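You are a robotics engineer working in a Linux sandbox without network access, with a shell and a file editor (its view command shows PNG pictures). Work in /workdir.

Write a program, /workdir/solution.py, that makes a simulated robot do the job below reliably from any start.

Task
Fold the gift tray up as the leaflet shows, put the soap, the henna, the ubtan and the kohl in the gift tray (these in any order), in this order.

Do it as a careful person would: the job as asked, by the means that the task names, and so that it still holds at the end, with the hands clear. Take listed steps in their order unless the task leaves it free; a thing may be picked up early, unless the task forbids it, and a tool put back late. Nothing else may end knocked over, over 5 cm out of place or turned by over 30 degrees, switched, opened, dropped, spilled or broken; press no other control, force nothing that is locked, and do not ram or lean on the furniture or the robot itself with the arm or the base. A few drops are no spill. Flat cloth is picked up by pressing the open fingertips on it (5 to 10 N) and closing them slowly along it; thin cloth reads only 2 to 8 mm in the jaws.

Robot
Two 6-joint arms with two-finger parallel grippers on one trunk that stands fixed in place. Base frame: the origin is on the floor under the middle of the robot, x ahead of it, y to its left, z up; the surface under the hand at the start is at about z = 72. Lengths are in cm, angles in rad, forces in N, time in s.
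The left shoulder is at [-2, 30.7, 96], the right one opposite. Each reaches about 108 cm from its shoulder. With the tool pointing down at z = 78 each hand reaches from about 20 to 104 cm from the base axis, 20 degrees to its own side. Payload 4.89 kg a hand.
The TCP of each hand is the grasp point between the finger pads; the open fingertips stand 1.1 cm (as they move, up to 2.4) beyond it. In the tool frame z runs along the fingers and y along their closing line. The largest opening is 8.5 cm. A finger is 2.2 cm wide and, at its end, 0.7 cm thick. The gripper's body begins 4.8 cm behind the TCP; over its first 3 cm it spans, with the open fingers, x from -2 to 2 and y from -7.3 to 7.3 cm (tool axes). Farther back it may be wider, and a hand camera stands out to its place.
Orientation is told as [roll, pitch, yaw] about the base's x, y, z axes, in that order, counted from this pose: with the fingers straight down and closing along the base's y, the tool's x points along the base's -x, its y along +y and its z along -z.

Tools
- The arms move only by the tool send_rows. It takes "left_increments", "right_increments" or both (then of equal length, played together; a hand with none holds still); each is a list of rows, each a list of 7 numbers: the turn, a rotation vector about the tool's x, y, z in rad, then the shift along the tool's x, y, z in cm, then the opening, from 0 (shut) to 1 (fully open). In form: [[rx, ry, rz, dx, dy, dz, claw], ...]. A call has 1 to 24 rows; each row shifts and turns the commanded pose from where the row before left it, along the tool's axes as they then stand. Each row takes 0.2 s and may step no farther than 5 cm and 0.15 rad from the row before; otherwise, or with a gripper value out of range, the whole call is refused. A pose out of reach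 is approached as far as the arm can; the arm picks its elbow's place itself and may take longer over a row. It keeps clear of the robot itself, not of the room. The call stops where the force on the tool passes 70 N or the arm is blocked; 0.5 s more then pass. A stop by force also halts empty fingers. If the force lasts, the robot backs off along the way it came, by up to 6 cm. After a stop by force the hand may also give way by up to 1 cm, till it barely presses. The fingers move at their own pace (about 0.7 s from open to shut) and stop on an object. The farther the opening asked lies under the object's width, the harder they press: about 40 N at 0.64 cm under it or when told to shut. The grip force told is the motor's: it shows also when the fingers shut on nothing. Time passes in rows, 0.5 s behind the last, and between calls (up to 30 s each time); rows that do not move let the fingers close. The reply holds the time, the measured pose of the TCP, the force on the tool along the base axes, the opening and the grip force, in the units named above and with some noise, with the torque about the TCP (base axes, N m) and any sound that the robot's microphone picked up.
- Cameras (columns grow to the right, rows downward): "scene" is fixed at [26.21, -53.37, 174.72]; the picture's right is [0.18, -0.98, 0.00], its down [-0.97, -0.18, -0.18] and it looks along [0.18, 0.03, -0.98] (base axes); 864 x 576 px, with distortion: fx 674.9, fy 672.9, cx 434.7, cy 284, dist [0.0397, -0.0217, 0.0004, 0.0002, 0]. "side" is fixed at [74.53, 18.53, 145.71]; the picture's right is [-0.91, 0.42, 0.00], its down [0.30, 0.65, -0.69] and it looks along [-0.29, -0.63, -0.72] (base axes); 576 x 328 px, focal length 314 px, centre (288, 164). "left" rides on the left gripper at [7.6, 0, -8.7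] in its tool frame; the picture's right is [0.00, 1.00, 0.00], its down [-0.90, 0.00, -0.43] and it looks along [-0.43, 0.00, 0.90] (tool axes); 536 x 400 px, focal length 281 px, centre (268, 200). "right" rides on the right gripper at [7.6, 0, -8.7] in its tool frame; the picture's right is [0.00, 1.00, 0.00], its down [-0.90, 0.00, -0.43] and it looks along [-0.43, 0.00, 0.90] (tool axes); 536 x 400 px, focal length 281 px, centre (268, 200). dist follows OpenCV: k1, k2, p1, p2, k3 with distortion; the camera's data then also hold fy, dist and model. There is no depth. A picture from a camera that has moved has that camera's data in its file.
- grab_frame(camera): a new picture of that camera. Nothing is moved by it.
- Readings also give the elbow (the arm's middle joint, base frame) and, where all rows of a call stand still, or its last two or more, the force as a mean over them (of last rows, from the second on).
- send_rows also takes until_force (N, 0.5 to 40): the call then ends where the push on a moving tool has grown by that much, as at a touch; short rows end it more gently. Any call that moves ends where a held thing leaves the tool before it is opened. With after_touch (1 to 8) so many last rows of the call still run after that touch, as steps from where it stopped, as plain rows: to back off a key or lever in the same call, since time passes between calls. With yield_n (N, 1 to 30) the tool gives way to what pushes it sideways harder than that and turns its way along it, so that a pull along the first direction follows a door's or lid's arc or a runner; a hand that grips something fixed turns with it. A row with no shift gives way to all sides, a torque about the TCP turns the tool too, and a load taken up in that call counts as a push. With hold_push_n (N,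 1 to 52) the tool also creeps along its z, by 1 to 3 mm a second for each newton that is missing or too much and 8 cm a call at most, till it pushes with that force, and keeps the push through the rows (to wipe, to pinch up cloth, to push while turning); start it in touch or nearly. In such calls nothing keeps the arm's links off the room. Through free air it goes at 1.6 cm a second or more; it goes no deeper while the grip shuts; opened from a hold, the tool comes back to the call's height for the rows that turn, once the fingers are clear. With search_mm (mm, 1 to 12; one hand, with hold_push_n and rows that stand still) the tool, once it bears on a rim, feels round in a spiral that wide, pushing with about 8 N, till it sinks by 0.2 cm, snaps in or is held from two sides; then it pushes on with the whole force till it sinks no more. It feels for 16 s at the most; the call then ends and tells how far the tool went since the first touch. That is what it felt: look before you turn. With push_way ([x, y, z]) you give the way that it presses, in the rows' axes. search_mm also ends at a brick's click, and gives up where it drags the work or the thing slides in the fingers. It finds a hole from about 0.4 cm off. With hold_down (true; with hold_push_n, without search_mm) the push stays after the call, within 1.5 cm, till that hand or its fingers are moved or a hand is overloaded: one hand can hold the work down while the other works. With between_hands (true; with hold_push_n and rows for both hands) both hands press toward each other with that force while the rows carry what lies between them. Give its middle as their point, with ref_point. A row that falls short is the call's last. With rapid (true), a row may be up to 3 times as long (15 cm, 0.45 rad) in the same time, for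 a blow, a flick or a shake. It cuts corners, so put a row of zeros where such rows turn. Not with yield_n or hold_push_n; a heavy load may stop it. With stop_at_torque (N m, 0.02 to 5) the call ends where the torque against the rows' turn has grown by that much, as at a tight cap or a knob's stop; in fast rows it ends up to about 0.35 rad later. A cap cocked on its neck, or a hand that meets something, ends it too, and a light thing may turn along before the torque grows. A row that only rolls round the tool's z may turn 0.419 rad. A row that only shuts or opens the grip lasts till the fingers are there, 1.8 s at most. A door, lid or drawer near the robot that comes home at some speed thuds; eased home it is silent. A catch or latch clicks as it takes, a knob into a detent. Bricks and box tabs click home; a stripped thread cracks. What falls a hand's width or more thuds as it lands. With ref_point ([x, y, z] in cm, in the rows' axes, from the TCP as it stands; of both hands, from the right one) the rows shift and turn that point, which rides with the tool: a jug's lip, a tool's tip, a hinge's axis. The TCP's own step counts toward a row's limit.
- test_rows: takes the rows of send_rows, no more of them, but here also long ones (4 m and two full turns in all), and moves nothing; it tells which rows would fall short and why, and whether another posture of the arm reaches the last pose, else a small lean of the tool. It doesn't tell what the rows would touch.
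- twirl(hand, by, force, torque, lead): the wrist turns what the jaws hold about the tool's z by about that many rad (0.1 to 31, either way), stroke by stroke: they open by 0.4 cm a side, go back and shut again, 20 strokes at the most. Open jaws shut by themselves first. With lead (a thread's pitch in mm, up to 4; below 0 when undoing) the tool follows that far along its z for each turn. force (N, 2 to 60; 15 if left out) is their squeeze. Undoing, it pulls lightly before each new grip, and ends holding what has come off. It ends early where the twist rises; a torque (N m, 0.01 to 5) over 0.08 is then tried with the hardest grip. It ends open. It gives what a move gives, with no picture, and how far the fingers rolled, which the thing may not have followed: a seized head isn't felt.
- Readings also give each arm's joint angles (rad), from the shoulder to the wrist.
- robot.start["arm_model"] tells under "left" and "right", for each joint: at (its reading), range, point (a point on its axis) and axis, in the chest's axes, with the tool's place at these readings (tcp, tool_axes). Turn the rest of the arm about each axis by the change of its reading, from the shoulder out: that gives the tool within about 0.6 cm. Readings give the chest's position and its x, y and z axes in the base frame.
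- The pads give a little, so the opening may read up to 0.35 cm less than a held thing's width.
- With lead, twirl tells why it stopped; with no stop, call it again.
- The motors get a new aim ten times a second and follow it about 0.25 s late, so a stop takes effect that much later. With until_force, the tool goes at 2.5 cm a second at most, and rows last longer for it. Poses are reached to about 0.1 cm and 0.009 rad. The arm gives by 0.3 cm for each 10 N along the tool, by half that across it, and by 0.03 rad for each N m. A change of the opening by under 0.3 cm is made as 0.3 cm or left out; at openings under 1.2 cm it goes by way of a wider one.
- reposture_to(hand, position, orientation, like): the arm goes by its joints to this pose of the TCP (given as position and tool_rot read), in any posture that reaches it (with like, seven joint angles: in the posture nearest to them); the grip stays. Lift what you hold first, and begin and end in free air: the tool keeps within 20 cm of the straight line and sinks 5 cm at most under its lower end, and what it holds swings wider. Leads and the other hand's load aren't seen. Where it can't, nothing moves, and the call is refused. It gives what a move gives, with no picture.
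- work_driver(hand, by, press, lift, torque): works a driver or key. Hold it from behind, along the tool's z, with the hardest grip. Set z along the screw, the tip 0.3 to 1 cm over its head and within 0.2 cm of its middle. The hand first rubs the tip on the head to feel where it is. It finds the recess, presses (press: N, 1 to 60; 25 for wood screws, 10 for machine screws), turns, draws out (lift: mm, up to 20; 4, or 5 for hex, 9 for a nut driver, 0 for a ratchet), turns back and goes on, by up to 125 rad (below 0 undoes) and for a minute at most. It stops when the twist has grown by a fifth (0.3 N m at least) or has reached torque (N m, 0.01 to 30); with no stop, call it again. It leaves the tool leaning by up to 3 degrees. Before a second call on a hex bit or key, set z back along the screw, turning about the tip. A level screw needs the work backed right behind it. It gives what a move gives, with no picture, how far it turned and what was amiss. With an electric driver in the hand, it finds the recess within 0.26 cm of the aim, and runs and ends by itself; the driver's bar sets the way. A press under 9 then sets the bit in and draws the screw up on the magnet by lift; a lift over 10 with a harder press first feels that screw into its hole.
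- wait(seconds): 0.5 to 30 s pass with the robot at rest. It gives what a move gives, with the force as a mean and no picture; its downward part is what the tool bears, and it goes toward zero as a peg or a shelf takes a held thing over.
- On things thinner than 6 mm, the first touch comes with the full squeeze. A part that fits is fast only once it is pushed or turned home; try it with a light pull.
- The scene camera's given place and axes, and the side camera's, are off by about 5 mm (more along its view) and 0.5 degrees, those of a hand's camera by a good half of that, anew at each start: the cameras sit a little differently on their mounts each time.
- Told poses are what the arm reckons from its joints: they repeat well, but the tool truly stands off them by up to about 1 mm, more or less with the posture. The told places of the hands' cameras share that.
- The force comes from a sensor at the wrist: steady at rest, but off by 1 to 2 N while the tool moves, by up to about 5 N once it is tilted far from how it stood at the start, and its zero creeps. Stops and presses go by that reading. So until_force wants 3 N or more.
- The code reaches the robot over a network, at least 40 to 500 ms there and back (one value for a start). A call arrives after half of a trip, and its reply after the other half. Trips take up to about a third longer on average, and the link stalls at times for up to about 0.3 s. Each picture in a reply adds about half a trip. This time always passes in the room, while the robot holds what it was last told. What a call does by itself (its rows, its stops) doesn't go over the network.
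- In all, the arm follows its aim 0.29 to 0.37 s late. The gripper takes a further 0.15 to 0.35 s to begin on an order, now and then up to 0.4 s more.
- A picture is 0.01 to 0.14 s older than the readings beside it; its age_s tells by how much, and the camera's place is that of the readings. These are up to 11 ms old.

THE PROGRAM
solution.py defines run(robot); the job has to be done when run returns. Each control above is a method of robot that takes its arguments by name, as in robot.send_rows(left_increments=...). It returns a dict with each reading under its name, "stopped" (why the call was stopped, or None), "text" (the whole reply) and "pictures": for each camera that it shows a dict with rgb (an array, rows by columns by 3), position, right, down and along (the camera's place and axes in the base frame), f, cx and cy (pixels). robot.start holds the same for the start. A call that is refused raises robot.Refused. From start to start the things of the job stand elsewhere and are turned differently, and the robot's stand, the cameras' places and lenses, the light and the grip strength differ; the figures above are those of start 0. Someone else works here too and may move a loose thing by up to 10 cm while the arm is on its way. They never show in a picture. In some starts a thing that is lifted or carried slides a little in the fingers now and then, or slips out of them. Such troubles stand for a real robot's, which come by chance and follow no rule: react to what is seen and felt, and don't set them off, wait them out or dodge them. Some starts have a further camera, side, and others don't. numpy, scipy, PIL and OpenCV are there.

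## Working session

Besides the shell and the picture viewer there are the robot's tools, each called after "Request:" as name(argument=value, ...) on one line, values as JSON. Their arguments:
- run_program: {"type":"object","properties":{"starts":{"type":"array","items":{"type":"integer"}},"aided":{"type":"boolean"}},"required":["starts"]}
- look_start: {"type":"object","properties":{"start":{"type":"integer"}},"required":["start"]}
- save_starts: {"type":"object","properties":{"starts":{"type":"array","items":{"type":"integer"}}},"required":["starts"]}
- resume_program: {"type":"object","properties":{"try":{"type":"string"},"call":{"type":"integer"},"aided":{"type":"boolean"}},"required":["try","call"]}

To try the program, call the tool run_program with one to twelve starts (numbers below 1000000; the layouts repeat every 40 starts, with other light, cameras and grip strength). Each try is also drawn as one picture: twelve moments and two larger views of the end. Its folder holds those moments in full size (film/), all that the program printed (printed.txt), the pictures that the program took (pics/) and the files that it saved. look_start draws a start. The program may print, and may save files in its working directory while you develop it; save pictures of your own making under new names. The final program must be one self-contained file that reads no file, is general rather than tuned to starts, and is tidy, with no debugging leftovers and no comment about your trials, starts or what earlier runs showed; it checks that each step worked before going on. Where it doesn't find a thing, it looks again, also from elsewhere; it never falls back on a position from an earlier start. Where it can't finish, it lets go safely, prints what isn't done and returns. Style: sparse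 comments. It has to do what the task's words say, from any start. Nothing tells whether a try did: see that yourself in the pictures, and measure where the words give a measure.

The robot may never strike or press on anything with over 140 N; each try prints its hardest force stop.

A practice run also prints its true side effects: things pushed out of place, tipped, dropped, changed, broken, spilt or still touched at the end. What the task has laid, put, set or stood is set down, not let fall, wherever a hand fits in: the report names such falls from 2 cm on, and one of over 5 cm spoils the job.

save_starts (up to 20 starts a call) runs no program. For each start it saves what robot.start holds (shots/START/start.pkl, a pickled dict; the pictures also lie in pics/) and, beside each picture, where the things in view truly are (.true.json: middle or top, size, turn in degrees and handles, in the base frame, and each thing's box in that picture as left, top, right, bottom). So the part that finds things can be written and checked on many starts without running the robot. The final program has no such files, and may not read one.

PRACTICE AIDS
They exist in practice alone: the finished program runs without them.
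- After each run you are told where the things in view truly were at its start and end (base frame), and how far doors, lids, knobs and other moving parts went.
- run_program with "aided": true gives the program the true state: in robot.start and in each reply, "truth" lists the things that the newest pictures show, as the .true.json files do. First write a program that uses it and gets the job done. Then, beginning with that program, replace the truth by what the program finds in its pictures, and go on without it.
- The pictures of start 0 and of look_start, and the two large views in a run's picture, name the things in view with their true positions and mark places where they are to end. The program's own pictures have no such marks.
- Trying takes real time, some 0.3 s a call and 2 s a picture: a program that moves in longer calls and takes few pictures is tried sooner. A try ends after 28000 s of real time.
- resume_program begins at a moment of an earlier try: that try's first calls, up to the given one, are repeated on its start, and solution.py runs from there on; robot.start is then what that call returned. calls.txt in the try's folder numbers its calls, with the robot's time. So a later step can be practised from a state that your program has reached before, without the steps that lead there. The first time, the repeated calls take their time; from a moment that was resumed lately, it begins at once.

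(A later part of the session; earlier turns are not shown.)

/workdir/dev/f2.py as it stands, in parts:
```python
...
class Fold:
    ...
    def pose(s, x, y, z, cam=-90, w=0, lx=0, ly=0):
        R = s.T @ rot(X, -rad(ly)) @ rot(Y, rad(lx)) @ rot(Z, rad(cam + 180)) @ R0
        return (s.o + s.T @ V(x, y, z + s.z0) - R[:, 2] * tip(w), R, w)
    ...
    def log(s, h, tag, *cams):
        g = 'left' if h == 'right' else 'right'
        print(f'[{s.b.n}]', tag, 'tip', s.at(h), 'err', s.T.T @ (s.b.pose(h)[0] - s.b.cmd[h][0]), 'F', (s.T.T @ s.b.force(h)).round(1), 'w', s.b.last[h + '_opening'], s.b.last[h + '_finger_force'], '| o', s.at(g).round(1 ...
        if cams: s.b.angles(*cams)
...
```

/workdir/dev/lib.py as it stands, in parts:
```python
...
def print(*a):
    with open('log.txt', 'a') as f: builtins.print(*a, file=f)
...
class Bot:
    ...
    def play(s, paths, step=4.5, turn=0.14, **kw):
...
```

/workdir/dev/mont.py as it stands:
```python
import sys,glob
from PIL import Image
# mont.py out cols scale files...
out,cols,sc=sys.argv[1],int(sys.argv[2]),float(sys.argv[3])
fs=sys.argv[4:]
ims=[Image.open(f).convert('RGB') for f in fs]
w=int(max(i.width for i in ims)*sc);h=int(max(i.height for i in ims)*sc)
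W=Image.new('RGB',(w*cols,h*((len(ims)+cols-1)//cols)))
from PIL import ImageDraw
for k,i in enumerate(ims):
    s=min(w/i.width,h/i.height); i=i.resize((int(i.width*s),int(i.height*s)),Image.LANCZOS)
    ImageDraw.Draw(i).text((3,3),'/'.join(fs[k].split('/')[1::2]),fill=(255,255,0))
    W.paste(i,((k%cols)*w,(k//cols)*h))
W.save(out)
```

View /workdir/pics/m.png

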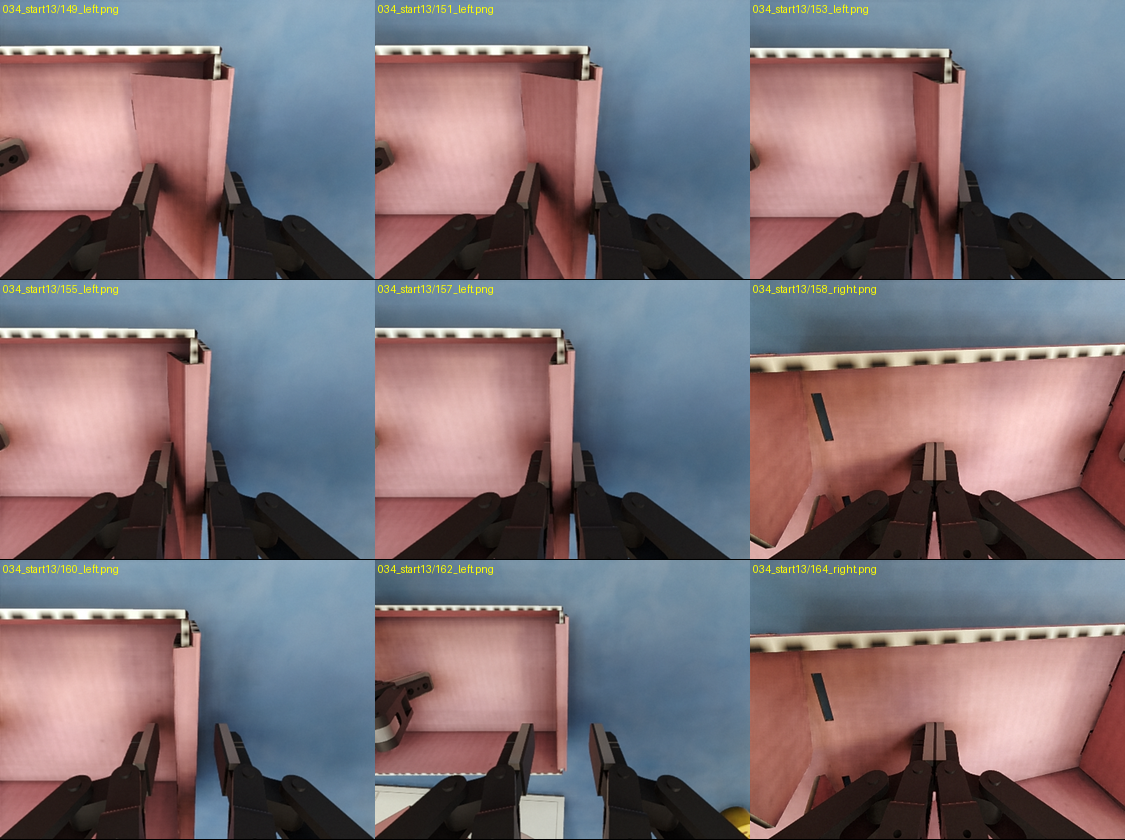

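```bash
cd /workdir && ls . dev && cat dev/lib.py
```

```text
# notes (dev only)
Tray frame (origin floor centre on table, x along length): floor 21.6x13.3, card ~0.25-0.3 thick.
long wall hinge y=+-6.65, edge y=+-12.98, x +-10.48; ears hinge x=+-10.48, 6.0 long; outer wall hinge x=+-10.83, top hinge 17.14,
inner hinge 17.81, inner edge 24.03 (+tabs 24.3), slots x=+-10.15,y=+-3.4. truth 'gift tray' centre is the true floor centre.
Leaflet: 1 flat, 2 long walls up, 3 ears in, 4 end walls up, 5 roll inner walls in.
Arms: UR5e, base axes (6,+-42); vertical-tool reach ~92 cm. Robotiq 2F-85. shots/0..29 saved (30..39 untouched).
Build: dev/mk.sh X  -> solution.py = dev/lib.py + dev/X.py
Moves return no pictures. wrist force = force on tool (+z when pressing). stiffness ~ 0.43 cm/10N vertical. tip(w) formula in lib ok.
Commanded pose persists between calls except after a stop. 'held thing left the tool' stops calls (then cmd = measured).
Table ~125x60; blank centre 13-22 cm from front edge, rel yaw +-45; leaflet foot ~33 cm from edge; goods may lie 1-2 cm from blank.
One-hand edge pinch + roll (inner finger on floor, outer on edge): flap follows to 4-9 deg then slips; springs back to 1-2 deg.
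dev/last.sh prints last run's output; dev/mont.py out cols scale files; dev/vis.py project/ortho/load
Long wall crease: yields ~0.25 Nm (5N at 5cm, reached by ~15deg). Springback: 30->13, 87->~45, 120->~68. card/finger mu ~0.45; drag by pressing slips ~10%.
ik() in lib is exact. right arm can't tilt outward close to its base (q4 max 2.78).
resume: runs/007_start13 call 27 = blank overhanging, left holds down.
.:
dev
geo.py
pics
runs
shots
solution.py
start0

dev:
e1.py
e10.py
e11.py
e12.py
e2.py
e3.py
e4.py
e5.py
e6.py
e7.py
e8.py
e9.py
f1.py
f2.py
last.sh
lib.py
mk.sh
mont.py
t1.py
tops.py
vis.py
import numpy as np, cv2, pickle
from scipy.spatial.transform import Rotation as Rot
from PIL import Image
np.set_printoptions(precision=2, suppress=True, linewidth=200)
import builtins
def print(*a):
    with open('log.txt', 'a') as f: builtins.print(*a, file=f)
R0 = np.diag([-1., 1., -1.])
def V(*a): return np.array(a, float)
def unit(v): return np.asarray(v, float) / np.linalg.norm(v)
def rot(axis, a): return Rot.from_rotvec(unit(axis) * a).as_matrix()
X, Y, Z = np.eye(3)
rad = np.radians
def tip(w):
    return 1.1 + np.sqrt(5.75**2 - (3.7 - (8.54 - w) / 2) ** 2) - 4.4
def frame(z, y):
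    z = unit(z); y = unit(y - z * (y @ z)); return np.column_stack([np.cross(y, z), y, z])

class Bot:
    def __init__(s, robot):
        s.r = robot; s.last = robot.start; s.cmd = {}; s.truth = {}; s.n = 0; s.skip = ''
        s.take(robot.start)
        if 'left_position' not in s.last: s.take(robot.wait(seconds=0.5))
        for h in ('left', 'right'):
            s.cmd[h] = [*s.pose(h), min(8.5, s.last[h + '_opening'])]
    def take(s, rep):
        for t in rep.get('truth') or []:
            s.truth[t['name']] = t
        if 'left_position' in rep: s.last = rep
        extra = rep.get('text', '').split('chest axes')[-1].split('\n')[1:]
        extra = [e for e in extra if 'stops so far' not in e]
        if extra and not rep.get('stopped') and 'picture' not in extra[0]: print('   TXT', ' '.join(extra)[:250])
        return rep
    def pose(s, h):
        return V(*s.last[h + '_position']), Rot.from_euler('xyz', s.last[h + '_tool_rot']).as_matrix() @ R0
    def force(s, h): return V(*s.last[h + '_wrist_force'])
    def sync(s, h):
        s.cmd[h][:2] = s.pose(h)
    def rows(s, paths, step=4.5, turn=0.14):
        n = max(len(p) for p in paths.values())
        out = {h: [] for h in paths}; poses = {h: [] for h in paths}
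        cur = {h: list(s.cmd[h]) for h in paths}
        for i in range(n):
            tg = {h: p[min(i, len(p) - 1)] for h, p in paths.items()}
            k = 1
            rv = {}
            for h in paths:
                rv[h] = Rot.from_matrix(cur[h][1].T @ tg[h][1]).as_rotvec()
                k = max(k, int(np.ceil(np.linalg.norm(tg[h][0] - cur[h][0]) / step)), int(np.ceil(np.linalg.norm(rv[h]) / turn)))
            for h in paths:
                p0, Ra, w = cur[h]; p, R = p0, Ra
                for j in range(1, k + 1):
                    wj = w + (tg[h][2] - w) * j / k
                    d = (R.T @ (p0 + (tg[h][0] - p0) * j / k - p)).round(2)
                    r = (Rot.from_matrix(R.T @ Ra) * Rot.from_rotvec(rv[h] * j / k)).as_rotvec().round(3)
                    out[h].append([*r.tolist(), *d.tolist(), float(np.clip(wj / 8.5, 0, 1))])
                    p = p + R @ d; R = R @ Rot.from_rotvec(r).as_matrix()
                    poses[h].append([p, R, wj])
                cur[h] = [p, R, tg[h][2]]
        return out, poses
    def play(s, paths, step=4.5, turn=0.14, **kw):
        out, poses = s.rows(paths, step, turn)
        n = len(next(iter(out.values())))
        for i in range(0, n, 24):
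            rep = s.take(s.r.send_rows(**{h + '_increments': out[h][i:i + 24] for h in out}, **kw)); s.n += 1
            for h in out: s.cmd[h] = list(poses[h][min(i + 24, n) - 1])
            if rep['stopped']:
                if 'until_force' not in kw: print('  ', rep['stopped'][:400])
                for h in out: s.sync(h)
                break
        return rep
    def go(s, h, p=None, R=None, w=None, **kw):
        c = s.cmd[h]
        return s.play({h: [(c[0] if p is None else p, c[1] if R is None else R, c[2] if w is None else w)]}, **kw)
    def snap(s, cam, name=None):
        rep = s.take(s.r.grab_frame(camera=cam)); s.n += 1
        return rep['pictures'][cam]
    def angles(s, *cams):
        s.truth = {}
        for c in cams or ('scene',): s.snap(c)
        g = s.truth.get('gift tray', {})
        ab = lambda n: ''.join(w[0] for w in n.split()[2:])
        print('   ANG', ' '.join(f"{ab(n)}={t['now']:.0f}" for n, t in sorted(s.truth.items()) if abs(t.get('now', 0)) > 0.5 and not (s.skip and s.skip in n)), g.get('centre'), g.get('yaw'), g.get('tilt'))
    def show(s, h, tag=''):
        p, R = s.pose(h); c = s.cmd[h]
        print(f'[{s.n}]', tag, h, 'p', p, 'err', p - c[0], 'rerr', Rot.from_matrix(R @ c[1].T).as_rotvec().round(3).tolist(), 'w', s.last[h + '_opening'], round(c[2], 2), 'F', s.force(h), 'T', s.last[h + '_torque'], 'g', s.last[h + '_finger_force'])
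    def rest(s, t=0.5):
        s.n += 1
        return s.take(s.r.wait(seconds=t))
    def tray(s):
        g = s.truth['gift tray']
        A, B = [V(0, 0)], [V(*g['centre'][:2])]
        for n, q in (('front wall', (0, -6.65)), ('back wall', (0, 6.65)), ('left outer wall', (-10.83, 0)), ('right outer wall', (10.83, 0))):
            if 'gift tray ' + n in s.truth: A.append(V(*q)); B.append(V(*s.truth['gift tray ' + n]['pivot'][:2]))
        A, B = np.array(A), np.array(B); a, c = A - A.mean(0), B - B.mean(0); y0 = rad(g['yaw'])
        y = np.arctan2((a[:, 0] * c[:, 1] - a[:, 1] * c[:, 0]).sum() + 35 * np.sin(y0), (a * c).sum() + 35 * np.cos(y0))
        T = rot(Z, y); o = B.mean(0) - T[:2, :2] @ A.mean(0)
        return V(*o, 72), T
    def ang(s, name, *cams):
        for c in cams:
            s.truth.pop('gift tray ' + name, None); s.snap(c)
            if 'gift tray ' + name in s.truth: return s.truth['gift tray ' + name]['now']
BASE = {'left': V(6, 42, 96), 'right': V(6, -42, 96)}
def ik(h, p, R, flip=1):
    """joint angles and link points (shoulder, elbow, wrist1, wrist2, wrist3) or None"""
    m = 1 if h == 'right' else -1
    M = V(1, m, 1)
    z = R[:, 2] * M; x = R[:, 0] * M
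    W = (p - BASE[h]) * M - 24.2 * z
    rho = np.hypot(W[0], W[1])
    if rho < 14: return None
    q1 = np.arctan2(W[1], W[0]) - np.arcsin(13.4 / rho)
    r = V(np.cos(q1), np.sin(q1), 0); n = V(-r[1], r[0], 0)
    d = np.cross(z, n); sn = np.linalg.norm(d); d = flip * d / sn
    w1 = W - 10 * d - 13.4 * n
    L = np.linalg.norm(w1); c = (L * L - 42.5**2 - 39.2**2) / (2 * 42.5 * 39.2)
    if abs(c) > 1: return None
    q4 = np.arccos(c); q2 = np.arctan2(w1 @ r, w1[2]) - np.arctan2(39.2 * np.sin(q4), 42.5 + 39.2 * c)
    phi = np.arctan2(-d[2], d @ r)
    q5 = (q2 + q4 - phi + 1.3) % (2 * np.pi) - 1.3
    q6 = flip * np.arccos(z @ n)
    q7 = np.arctan2(x @ np.cross(z, -d), x @ -d)
    el = 42.5 * (r * np.sin(q2) + Z * np.cos(q2))
    return V(q1, q2, 0, q4, q5, q6, q7), np.array([13.8 * n, el + 13.8 * n, el, w1, W - 10 * d, W]) * M + BASE[h]
```

```bash
cd /workdir && cat dev/f2.py dev/e9.py dev/e11.py dev/e12.py dev/mk.sh dev/last.sh dev/vis.py
```

```text
SIDE = {'left': -1, 'right': 1}
def cs(t): return np.cos(rad(t)), np.sin(rad(t))
class Fold:
    def __init__(s, b):
        s.b = b
        if 'gift tray' not in b.truth: b.angles('left', 'right')
        s.update(); s.z0 = 0.0
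    def update(s):
        o, T = s.b.tray()
        if T[1, 0] > 0: T = T @ rot(Z, np.pi)
        s.o, s.T = o, T
    def pose(s, x, y, z, cam=-90, w=0, lx=0, ly=0):
        R = s.T @ rot(X, -rad(ly)) @ rot(Y, rad(lx)) @ rot(Z, rad(cam + 180)) @ R0
        return (s.o + s.T @ V(x, y, z + s.z0) - R[:, 2] * tip(w), R, w)
    def at(s, h):
        p, R = s.b.pose(h)
        return s.T.T @ (p + R[:, 2] * tip(s.b.last[h + '_opening']) - s.o) - Z * s.z0
    def log(s, h, tag, *cams):
        g = 'left' if h == 'right' else 'right'
        print(f'[{s.b.n}]', tag, 'tip', s.at(h), 'err', s.T.T @ (s.b.pose(h)[0] - s.b.cmd[h][0]), 'F', (s.T.T @ s.b.force(h)).round(1), 'w', s.b.last[h + '_opening'], s.b.last[h + '_finger_force'], '| o', s.at(g).round(1), (s.T.T @ s.b.force(g)).round(0))
        if cams: s.b.angles(*cams)
    def hold(s, h, x, y, lean=25, n=46, z=13):
        b = s.b; k = SIDE[h]; P = lambda z: s.pose(k * x, y, z, lx=k * lean)
        b.go(h, b.cmd[h][0] + Z * 4); b.sync(h); b.play({h: [P(z), P(1.0)]})
        b.play({h: [b.cmd[h]] * 6}, hold_push_n=n, hold_down=True, push_way=(b.cmd[h][1].T @ -Z).tolist()); b.sync(h)
        F = b.force(h) * V(1, 1, 0)
        b.play({h: [(b.cmd[h][0] + F / 25, *b.cmd[h][1:])] * 3}, hold_push_n=n, hold_down=True, push_way=(b.cmd[h][1].T @ -Z).tolist())
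        s.log(h, f'hold {F}')
    def preload(s, h, P, u, out, n):
        b = s.b
        for i in range(5):
            b.play({h: [P(u)]}, step=0.25); F = b.force(h) @ s.T @ out
            if F > n - 2: break
            u -= min(0.45, (n - F) / 25)
        return u, u + (b.pose(h)[0] - b.cmd[h][0]) @ s.T @ out
    def release(s, h):
        b = s.b; b.go(h, b.cmd[h][0] + Z * 12); b.sync(h)
        b.play({h: [s.pose(SIDE[h] * 14, 0, 14)]})
    def table(s, h, P):
        b = s.b
        b.play({h: [P(12), P(0.8)]}); b.sync(h)
        b.play({h: [P(-0.6)]}, step=0.2, until_force=3); s.log(h, 'touch')
        s.z0 += b.cmd[h][0][2] - P(0)[0][2]; print('z0', s.z0)
    def prise(s, h, hinge, out, L, cam, top):
        b = s.b; c, n = cs(2.8)
        P = lambda u, z: s.pose(*(hinge + out * (u - 4.27 * c) + Z * (z + 4.27 * n + 0.03)), cam, 8.5, *(2.8 * out[:2]))
        s.table(h, lambda z: P(L + 0.9, z))
        for i in range(3):
            u, um = s.preload(h, lambda u: P(u, -0.1), L - 0.3, out, 12); s.log(h, 'pre')
            du = um + 0.05 - L; r = u - du
            arc = lambda t, r: P(du + r * cs(t)[0] + 0.15 * cs(t)[1], r * cs(t)[1] + 0.15 * (1 - cs(t)[0]))
            b.play({h: [arc(a, r - (0.45 * a / top if L > 8 else 0)) for a in np.linspace(0, 1, 14) ** 1.5 * top]}); s.log(h, f'up {du:.2f} {r:.2f}', h)
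            held = np.linalg.norm(b.force(h)) > 2.5; b.rest(3)
            b.play({h: [arc(a * top, r - (0.3 * a if L > 8 else 0)) for a in (0.8, 0.6, 0.45)] + [arc(0.45 * top, L + 1.2)]}, step=0.7); b.angles(h)
            if held or L > 8: return du
            b.play({h: [P(L + 1.2, -0.1)]}, step=0.5)
        raise SystemExit
    def wall(s, h, sy, over=160):
        b = s.b; k = SIDE[h]
        du = s.prise(h, V(3.5 * k, sy * 6.65, 0), sy * Y, 6.33, -90 + 90 * k, 33)
        P = lambda u, z: s.pose(x * k, sy * (6.65 + u + 1.1), z)
        def arc(t, r):
            c, n = cs(t)
            return P(du + r * c + 0.15 * n, r * n + 0.15 * (1 - c) - 0.1)
        x = 5; A = lambda t: arc(t, np.interp(t, [0, 45, 90], [5.7, 5.5, 4.9]))
        b.play({h: [s.pose(5 * k, sy * 11, 5, -90 + 90 * k, 8.5), P(7.5, 5), arc(3, 7.5)]}, step=2)
        b.play({h: [A(a) for a in np.linspace(2, over, 23)]}); b.rest(8); s.log(h, over, h)
        b.play({h: [A(a) for a in np.linspace(over, 70, 8)] + [P(2.5, 5), P(2.5, 12)]}); b.angles(h); s.update()
    def ear(s, h, sy, over=165):
        b = s.b; k = SIDE[h]
        def arc(t, z=2.5, r=4.5):
            c, n = cs(t)
            off = 1.1 * abs(c) + 0.75 * abs(n) + 0.15
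            return s.pose(k * (10.48 + r * c + off * n), sy * (6.65 - r * n + off * c), z, lx=k * 11 * n, ly=sy * 7 * c)
        b.play({h: [arc(-45, 12), arc(-45)]})
        b.play({h: [arc(a) for a in np.linspace(-35, 60, 10)]}); s.log(h, 'ear', h)
        b.play({h: [arc(a) for a in np.linspace(60, over, 10)]}); b.rest(7); s.log(h, 'ear', h)
        b.play({h: [arc(a) for a in np.linspace(over, 75, 7)] + [arc(75, 12)]}); b.angles(h); s.update()
def shift(b, h, name, d):
    t = b.truth[name]; c = V(*t['centre']); a = (t['yaw'] + 90) % 180 - 90
    R = rot(Z, rad(a)) @ R0; w = t['size'][1]; p = V(c[0], c[1], 72.5 + tip(w))
    b.play({h: [(p + Z * 12, R, 8.5), (p, R, 8.5)]}); b.go(h, w=w - 0.4); b.show(h, 'grip')
    b.play({h: [(p + Z * 3, R, w - 0.4), (p + d + Z * 3, R, w - 0.4), (p + d, R, w - 0.4)]}); b.go(h, w=8.5); b.go(h, p + d + Z * 15)
def run(robot):
    b = Bot(robot); f = Fold(b)
    shift(b, 'right', 'henna', V(8, -9, 0))
    b.play({'left': [f.pose(-15, 0, 22)], 'right': [f.pose(15, 0, 22)]}); b.sync('left'); b.sync('right')
    f.hold('left', 4.5, 1.8)
    f.wall('right', -1, 144)
    b.play({'right': [f.pose(9, 0, 12), f.pose(8, 13, 12)]})
    f.hold('left', 4.5, -1.8, z=3)
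    f.wall('right', 1, 148)
    f.ear('right', -1, 145)
    f.ear('right', 1, 150)
    b.play({'right': [f.pose(14, 0, 14)]})
    f.release('left'); b.angles('left', 'right'); f.update()
    f.hold('right', 4, 0, lean=15)
    f.ear('left', -1, 145)
    f.ear('left', 1, 150)
    b.angles('scene', 'side')
def end(s, h):
    b = s.b; k = SIDE[h]; g = 'left' if h == 'right' else 'right'; own = -90 + 90 * k
    b.play({h: [s.pose(k * 20, 0, 12)]})
    du = s.prise(h, V(10.83 * k, 0, 0), k * X, 13.2, -90, 25); s.update()
    P = lambda u, z, cam=own, w=0: s.pose(k * (10.83 + u), 0, z, cam, w)
    def A(t):
        r = np.interp(t, [0, 30, 60, 90], [12.5, 12, 11.2, 10.6]); c, n = cs(t)
        return P(1.1 + r * c + 0.15 * n, 0.15 + r * n - 0.15 * c)
    def roll(t, d):
        (c, n), (c2, n2) = cs(t), cs(t / 2)
        return -0.67 * n2 - d * n + 0.15 * c, 6.46 + 0.67 * c2 + d * c + 0.15 * n
    b.play({h: [P(12, 8, -90, 8.5), P(15.2, 8), P(15.2, 0.3)]})
    for t0, t1 in ((1, 30), (30, 60), (60, 90)):
        b.play({h: [A(t) for t in np.linspace(t0, t1, 7)]}); s.log(h, t1, h)
    for t0, t1 in ((0, 45), (45, 90)):
        b.play({h: [P(roll(t, 3.5)[0] + 1.1, roll(t, 3.5)[1]) for t in np.linspace(t0, t1, 7)]}); s.log(h, f'roll {t1}', h)
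    b.play({h: [P(-2.87, 7.08, -90)]}); s.log(h, 'spin', h)
    b.play({h: [P(-2.87, 7.08, -90, 2), P(-2.87, 7.08, -90, 4), P(-1.8, 7.08, -90, 5.4)]}); s.log(h, 'open', h, g)
def run(robot):
    b = Bot(robot); f = Fold(b); b.skip = 'right'
    end(f, 'left')
    b.angles('scene', 'side')
def run(robot):
    b = Bot(robot); s = Fold(b); b.skip = 'right'; h = 'left'; k = -1; s.z0 = -0.06
    P = lambda u, z, w: s.pose(k * (10.83 + u - w / 2), 0, z, -90, w)
    for u, z, w in ((0.9, 6, 5.5), (0.3, 5.5, 5), (0.2, 4.5, 4.4), (0.2, 3.6, 3.6), (0.2, 3, 2.8), (0.2, 2.6, 2.0), (0.2, 2.4, 1.4), (0.15, 2.4, 0.8)):
        r = b.play({h: [P(u, z, w)] * 3}); s.log(h, f'{z} {w}', h)
        if 'sound' in r['text'] or 'click' in r['text']: print(r['text'][-300:])
    b.angles('right')
    b.play({h: [P(1.5, 2.4, 3.6)] * 4}); s.log(h, 'open', h)
    b.play({h: [P(1.5, 10, 3.6)] * 4}); s.log(h, 'up', h, 'right')
#!/bin/bash
cd /workdir; cat dev/lib.py $(for a in "$@"; do echo dev/$a.py; done) > solution.py
#!/bin/bash
cd /workdir; d=$(ls -d runs/* | tail -1); cat $(find $d -name log.txt) | sed 's/ w 0.0 [0-9.]* / /; s/  */ /g; s/\[ /[/g; s/ \]/]/g; s/, 72.1//' | awk '/^ ANG/{printf "%s",$0;next}{printf "\n%s",$0}' | cut -c1-${1:-260}; echo
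import numpy as np, cv2, pickle, json
def project(c, P):
    d = np.asarray(P, float) - np.asarray(c['position'])
    z = d @ np.asarray(c['along']); zz = np.where(z > 1e-3, z, np.nan)
    x = d @ np.asarray(c['right']) / zz; y = d @ np.asarray(c['down']) / zz
    if c.get('dist') is not None:
        k1, k2, p1, p2, k3 = c['dist']; r = x * x + y * y
        r = np.where(r < 1.5, r, np.nan)
        g = 1 + r * (k1 + r * (k2 + r * k3))
        x, y = x * g + 2 * p1 * x * y + p2 * (r + 2 * x * x), y * g + p1 * (r + 2 * y * y) + 2 * p2 * x * y
    return np.stack([c['f'] * x + c['cx'], c.get('fy', c['f']) * y + c['cy']], -1)
def ortho(c, xs, ys, z=72.):
    Xg, Yg = np.meshgrid(xs, ys, indexing='ij')
    uv = np.nan_to_num(project(c, np.stack([Xg, Yg, np.full_like(Xg, z)], -1)), nan=-9).astype(np.float32) - 0.5
    return cv2.remap(c['rgb'], uv[..., 0], uv[..., 1], cv2.INTER_LINEAR)
def load(s):
    d = pickle.load(open(f'/workdir/shots/{s}/start.pkl', 'rb')); T = {}
    for c in d['pictures']:
        for t in json.load(open(f'/workdir/shots/{s}/pics/000_{c}.true.json'))['things']: T[t['name']] = t
    return d, T
```

```bash
cd /workdir && ls runs | tail -5; ls runs/034_start13 runs/034_start13/*; dev/last.sh; ls start0/pics; cat start0/pics/000_scene.json | head -50
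```

```text
030_start13
031_start13
032_start13
033_start13
034_start13
runs/034_start13/calls.txt
runs/034_start13/film.png
runs/034_start13/log.txt
runs/034_start13/printed.txt
runs/034_start13/solution.py

runs/034_start13:
calls.txt
film
film.png
log.txt
pics
printed.txt
solution.py

runs/034_start13/film:
00_199s.png
01_212s.png
02_212s.png
03_223s.png
04_223s.png
05_237s.png
06_237s.png
07_250s.png
08_250s.png
09_264s.png
10_264s.png
11_264s.png

runs/034_start13/pics:
142_left.json
142_left.png
144_left.json
144_left.png
146_left.json
146_left.png
149_left.json
149_left.png
151_left.json
151_left.png
153_left.json
153_left.png
155_left.json
155_left.png
157_left.json
157_left.png
158_right.json
158_right.png
160_left.json
160_left.png
162_left.json
162_left.png
164_right.json
164_right.png

[1] 6 5.5 tip [-8.96 0.02 6.11] err [0.01 0.03 0.11] F [0.6 0.9 2.8] w 5.49 1.2 | o [4. -0.1 0.3] [-1. 0. 46.] ANG bw=82 fw=82 lbe=88 lfe=89 liw=30 low=84 lwt=74 [59.2, -19.0] -52.0 0
[3] 5.5 5 tip [-8.63 0.03 5.58] err [0. 0.04 0.07] F [-1. 1.3 1.9] w 5.01 1.1 | o [4. -0.1 0.3] [-1. 0. 47.] ANG bw=82 fw=82 lbe=92 lfe=92 liw=32 low=89 lwt=75 [59.2, -19.0] -52.0 0
[5] 4.5 4.4 tip [-8.8 -0.03 4.6] err [0.02 -0.02 0.09] F [-0.3 -0.4 2.9] w 4.47 0.5 | o [4. -0.1 0.3] [-1. 1. 46.] ANG bw=83 fw=83 lbe=94 lfe=94 liw=44 low=90 lwt=75 [59.2, -19.0] -52.0 0
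[7] 3.6 3.6 tip [-9.29 0.01 3.67] err [-0.07 0.02 0.06] F [-0.3 -1.7 1.9] w 3.63 1.3 | o [4. -0.1 0.3] [-1. 1. 46.] ANG bw=83 fw=83 lbe=91 lfe=91 liw=61 low=89 lwt=77 [59.2, -19.0] -52.0 0
[9] 3 2.8 tip [-9.61 0.05 3.04] err [0.02 0.06 0.04] F [-1.9 1.3 3.2] w 2.85 1.3 | o [4. -0.1 0.3] [-1. 1. 46.] ANG bw=84 fw=84 lbe=91 lfe=91 liw=72 low=89 lwt=79 [59.2, -19.0] -52.0 0
[11] 2.6 2.0 tip [-10.11 0.01 2.66] err [-0.08 0.02 0.07] F [-0.1 0.8 2.7] w 1.89 2.2 | o [4. -0.1 0.3] [-1. 1. 47.] ANG bw=84 fw=84 lbe=90 lfe=90 liw=86 low=89 lwt=80 [59.2, -19.0] -52.0 0
[13] 2.4 1.4 tip [-10.23 -0. 2.61] err [0.07 0.01 0.2] F [1.6 0.4 5.3] w 1.65 13.4 | o [4. -0.1 0.3] [-1. 1. 46.] ANG bw=84 fw=84 lbe=90 lfe=90 liw=92 low=89 lwt=78 [59.2, -19.0] -52.0 0
[15] 2.4 0.8 tip [-10.55 -0.01 2.61] err [0.03 0. 0.21] F [0.1 1.4 4.8] w 0.93 7.2 | o [4. -0.1 0.3] [-1. 0. 46.] ANG bw=84 fw=84 lbe=90 lfe=90 liw=110 low=90 lwt=70 [59.2, -19.0] -52.0 0 ANG bw=84 fw=84 lbe=90 lfe=90 liw=110 low=90 lwt=70 [59.2, -19.0] -52.0 
[18] open tip [-10.58 -0.03 2.33] err [-0.06 -0.02 -0.07] F [-0.4 0. -0.4] w 3.6 0.0 | o [4. -0.1 0.3] [-1. 0. 47.] ANG bw=84 fw=84 lbe=90 lfe=90 liw=109 low=90 lwt=69 [59.2, -19.0] -52.0 0
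[20] up tip [-10.54 0.05 9.97] err [-0.01 0.07 -0.03] F [-0.6 0.2 -0.2] w 3.6 0.0 | o [4. -0.1 0.3] [-1. 0. 46.] ANG bw=84 fw=84 lbe=90 lfe=90 liw=109 low=90 lwt=69 [59.2, -19.0] -52.0 0

000_left.json
000_left.png
000_right.json
000_right.png
000_scene.json
000_scene.png
000_side.json
000_side.png
{"position": [26.21, -53.37, 174.72], "right": [0.1787, -0.9839, 0.0], "down": [-0.9674, -0.1757, -0.1822], "along": [0.1793, 0.0326, -0.9833], "f": 674.9, "cx": 434.7, "cy": 284.0, "fy": 672.9, "dist": [0.0397, -0.0217, 0.0004, 0.0002, 0], "model": "radial", "age_s": 0.047}
```

```bash
cd /workdir && python dev/mont.py pics/a.png 2 1.5 runs/034_start13/pics/162_left.png runs/034_start13/pics/164_right.png runs/034_start13/pics/158_right.png runs/034_start13/pics/155_left.png; cat runs/034_start13/printed.txt | head -60; cat runs/034_start13/calls.txt | tail -30 | cut -c1-200
```

```text
102 231.4 s grab_frame
103 233.9 s send_rows
104 234.2 s grab_frame
105 236.6 s send_rows
106 236.9 s grab_frame
107 240.3 s send_rows
108 240.6 s grab_frame
109 242.6 s send_rows
110 244.0 s send_rows
111 244.3 s grab_frame
112 245.9 s send_rows
113 246.2 s grab_frame
114 248.4 s send_rows
115 248.7 s grab_frame
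116 250.3 s send_rows
117 250.6 s grab_frame
118 252.3 s send_rows
119 252.6 s grab_frame
120 254.2 s send_rows
121 254.5 s grab_frame
122 256.1 s send_rows
123 256.4 s grab_frame
124 258.7 s send_rows
125 259.0 s grab_frame
126 259.4 s grab_frame
127 261.2 s send_rows
128 261.4 s grab_frame
129 263.4 s send_rows
130 263.7 s grab_frame
131 264.2 s grab_frame
```

View /workdir/pics/a.png

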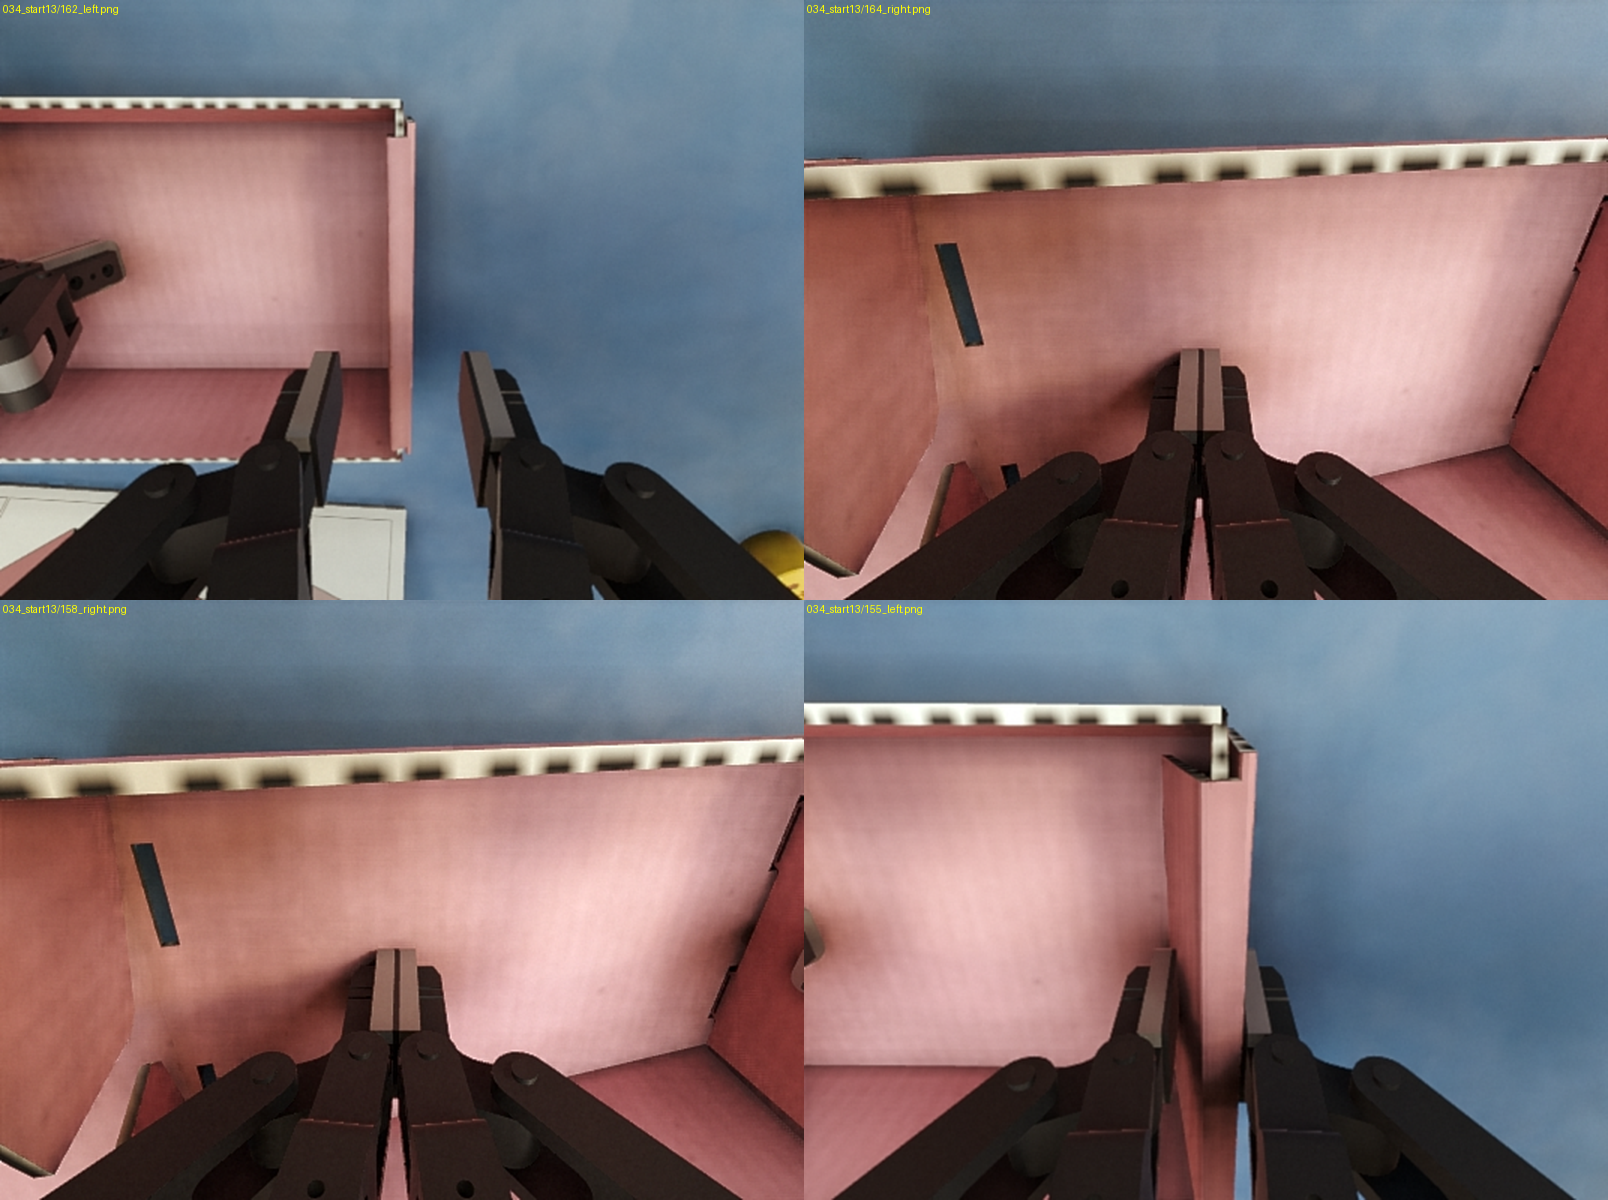

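```bash
cd /workdir && cat > dev/e13.py <<'EOF'
def run(robot):
    b = Bot(robot); s = Fold(b); b.skip = 'right'; h = 'left'; k = -1; s.z0 = -0.06
    P = lambda u, z, w: s.pose(k * (10.83 + u - w / 2), 0, z, -90, w)
    r = b.play({h: [P(-0.35, 10, 0)] * 5 + [P(-0.35, 7.4, 0)]})
    print(r['text']); print(list(r.keys()))
    keys = set(r.keys()); nl = len(r['text'].split('\n'))
    for z in (7.0, 6.8, 6.6, 6.4, 6.2, 6.0, 5.8, 5.6, 7.5):
        r = b.play({h: [P(-0.35, z, 0)] * 3}); s.log(h, f'{z}', h, 'right')
        if set(r.keys()) != keys or len(r['text'].split('\n')) != nl: print(r['text'])
EOF
dev/mk.sh f2 e13
```

```text
(no output)
```

Request:
resume_program(try="034_start13", call=131, aided=true)

```text
start 13: the program ran to its end; ended at 288 s after 28 calls; force stops 0; side effects: gift tray is still touched; gift tray left inner is still touched; picture: runs/035_start13/film.png
truly, at the start (base frame, cm): gift tray middle [59.5, -19.4, 72.1], turned -51.0 degrees; soap middle [32.0, 5.9, 73.3], turned -109.0 degrees; gift tray inside top [59.8, -19.1, 72.3], turned -51.0 degrees; henna middle [69.1, -45.8, 73.1], turned -159.0 degrees; ubtan middle [53.8, 25.0, 73.5], turned -159.0 degrees; kohl middle [91.5, -38.4, 73.1], turned 4.0 degrees; gift tray left back ear middle [58.7, -2.8, 72.1], turned to 0.0 degrees (shut 90.0, open 0.0); gift tray left wall top middle [48.6, -5.7, 72.1], turned to 0.0 degrees (shut 90.0, open 0.0); gift tray left inner wall middle [46.5, -3.0, 72.1], turned to 0.0 degrees (shut 90.0, open 0.0); gift tray left outer wall middle [50.8, -8.4, 72.1], turned to 0.0 degrees (shut 90.0, open 0.0); gift tray back wall middle [67.2, -13.3, 72.1], turned to 0.0 degrees (shut 90.0, open 0.0); leaflet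 middle [86.2, -11.5, 85.3], turned -57.0 degrees; gift tray right front ear middle [60.3, -36.0, 72.1], turned to 0.0 degrees (shut 90.0, open 0.0); gift tray right wall top middle [70.4, -33.1, 72.1], turned to 0.0 degrees (shut 90.0, open 0.0); gift tray right inner wall middle [72.5, -35.7, 72.1], turned to 0.0 degrees (shut 90.0, open 0.0); gift tray right outer wall middle [68.2, -30.3, 72.1], turned to 0.0 degrees (shut 90.0, open 0.0)
truly, at the end (base frame, cm): gift tray middle [59.2, -19.0, 72.1], turned -52.0 degrees; soap middle [32.0, 5.9, 73.3], turned -109.0 degrees; gift tray inside top [59.5, -18.7, 72.3], turned -52.0 degrees; henna middle [77.1, -54.9, 73.1], turned -159.0 degrees; ubtan middle [53.8, 25.0, 73.5], turned -159.0 degrees; kohl middle [91.5, -38.4, 73.1], turned 4.0 degrees; gift tray left inner wall middle [51.8, -9.7, 78.6], turned to 64.8 degrees (shut 90.0, open 0.0); gift tray left wall top middle [50.0, -7.3, 77.3], turned to 46.5 degrees (shut 90.0, open 0.0); gift tray right front ear middle [62.8, -30.0, 75.5], turned to 82.6 degrees (shut 90.0, open 0.0); gift tray right back ear middle [69.0, -25.0, 75.4], turned to 84.4 degrees (shut 90.0, open 0.0); gift tray left back ear middle [55.6, -8.2, 75.4], turned to 85.8 degrees (shut 90.0, open 0.0); gift tray left front ear middle [49.3, -13.0, 75.5], turned to 82.6 degrees (shut 90.0, open 0.0); gift tray left outer wall middle [51.2, -8.9, 74.6], turned to 49.7 degrees (shut 90.0, open 0.0); gift tray front wall middle [53.7, -23.3, 75.3], turned to 84.2 degrees (shut 90.0, open 0.0); gift tray back wall middle [64.6, -14.7, 75.3], turned to 85.2 degrees (shut 90.0, open 0.0); gift tray right outer wall middle [67.9, -30.0, 72.2], turned to 0.0 degrees (shut 90.0, open 0.0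)
truly, parts that move: gift tray left back ear turns from 90 (shut) to 0 (open) degrees: 0 at the start, 0 to 93.9 on the way, 85.8 at the end; gift tray left wall top turns from 90 (shut) to 0 (open) degrees: 0 at the start, 0 to 80.4 on the way, 46.5 at the end; gift tray left inner wall turns from 90 (shut) to 0 (open) degrees: 0 at the start, 0 to 110.2 on the way, 64.8 at the end; gift tray left outer wall turns from 90 (shut) to 0 (open) degrees: 0 at the start, 0 to 90.1 on the way, 49.7 at the end; gift tray back wall turns from 90 (shut) to 0 (open) degrees: 0 at the start, 0 to 85.8 on the way, 85.2 at the end; gift tray right front ear turns from 90 (shut) to 0 (open) degrees: 0 at the start, 0 to 82.6 on the way, 82.6 at the end; gift tray right wall top turns from 90 (shut) to 0 (open) degrees: 0 at the start, 0 to 0 on the way, 0 at the end; gift tray right inner wall turns from 90 (shut) to 0 (open) degrees: 0 at the start, 0 to 0 on the way, 0 at the end
```

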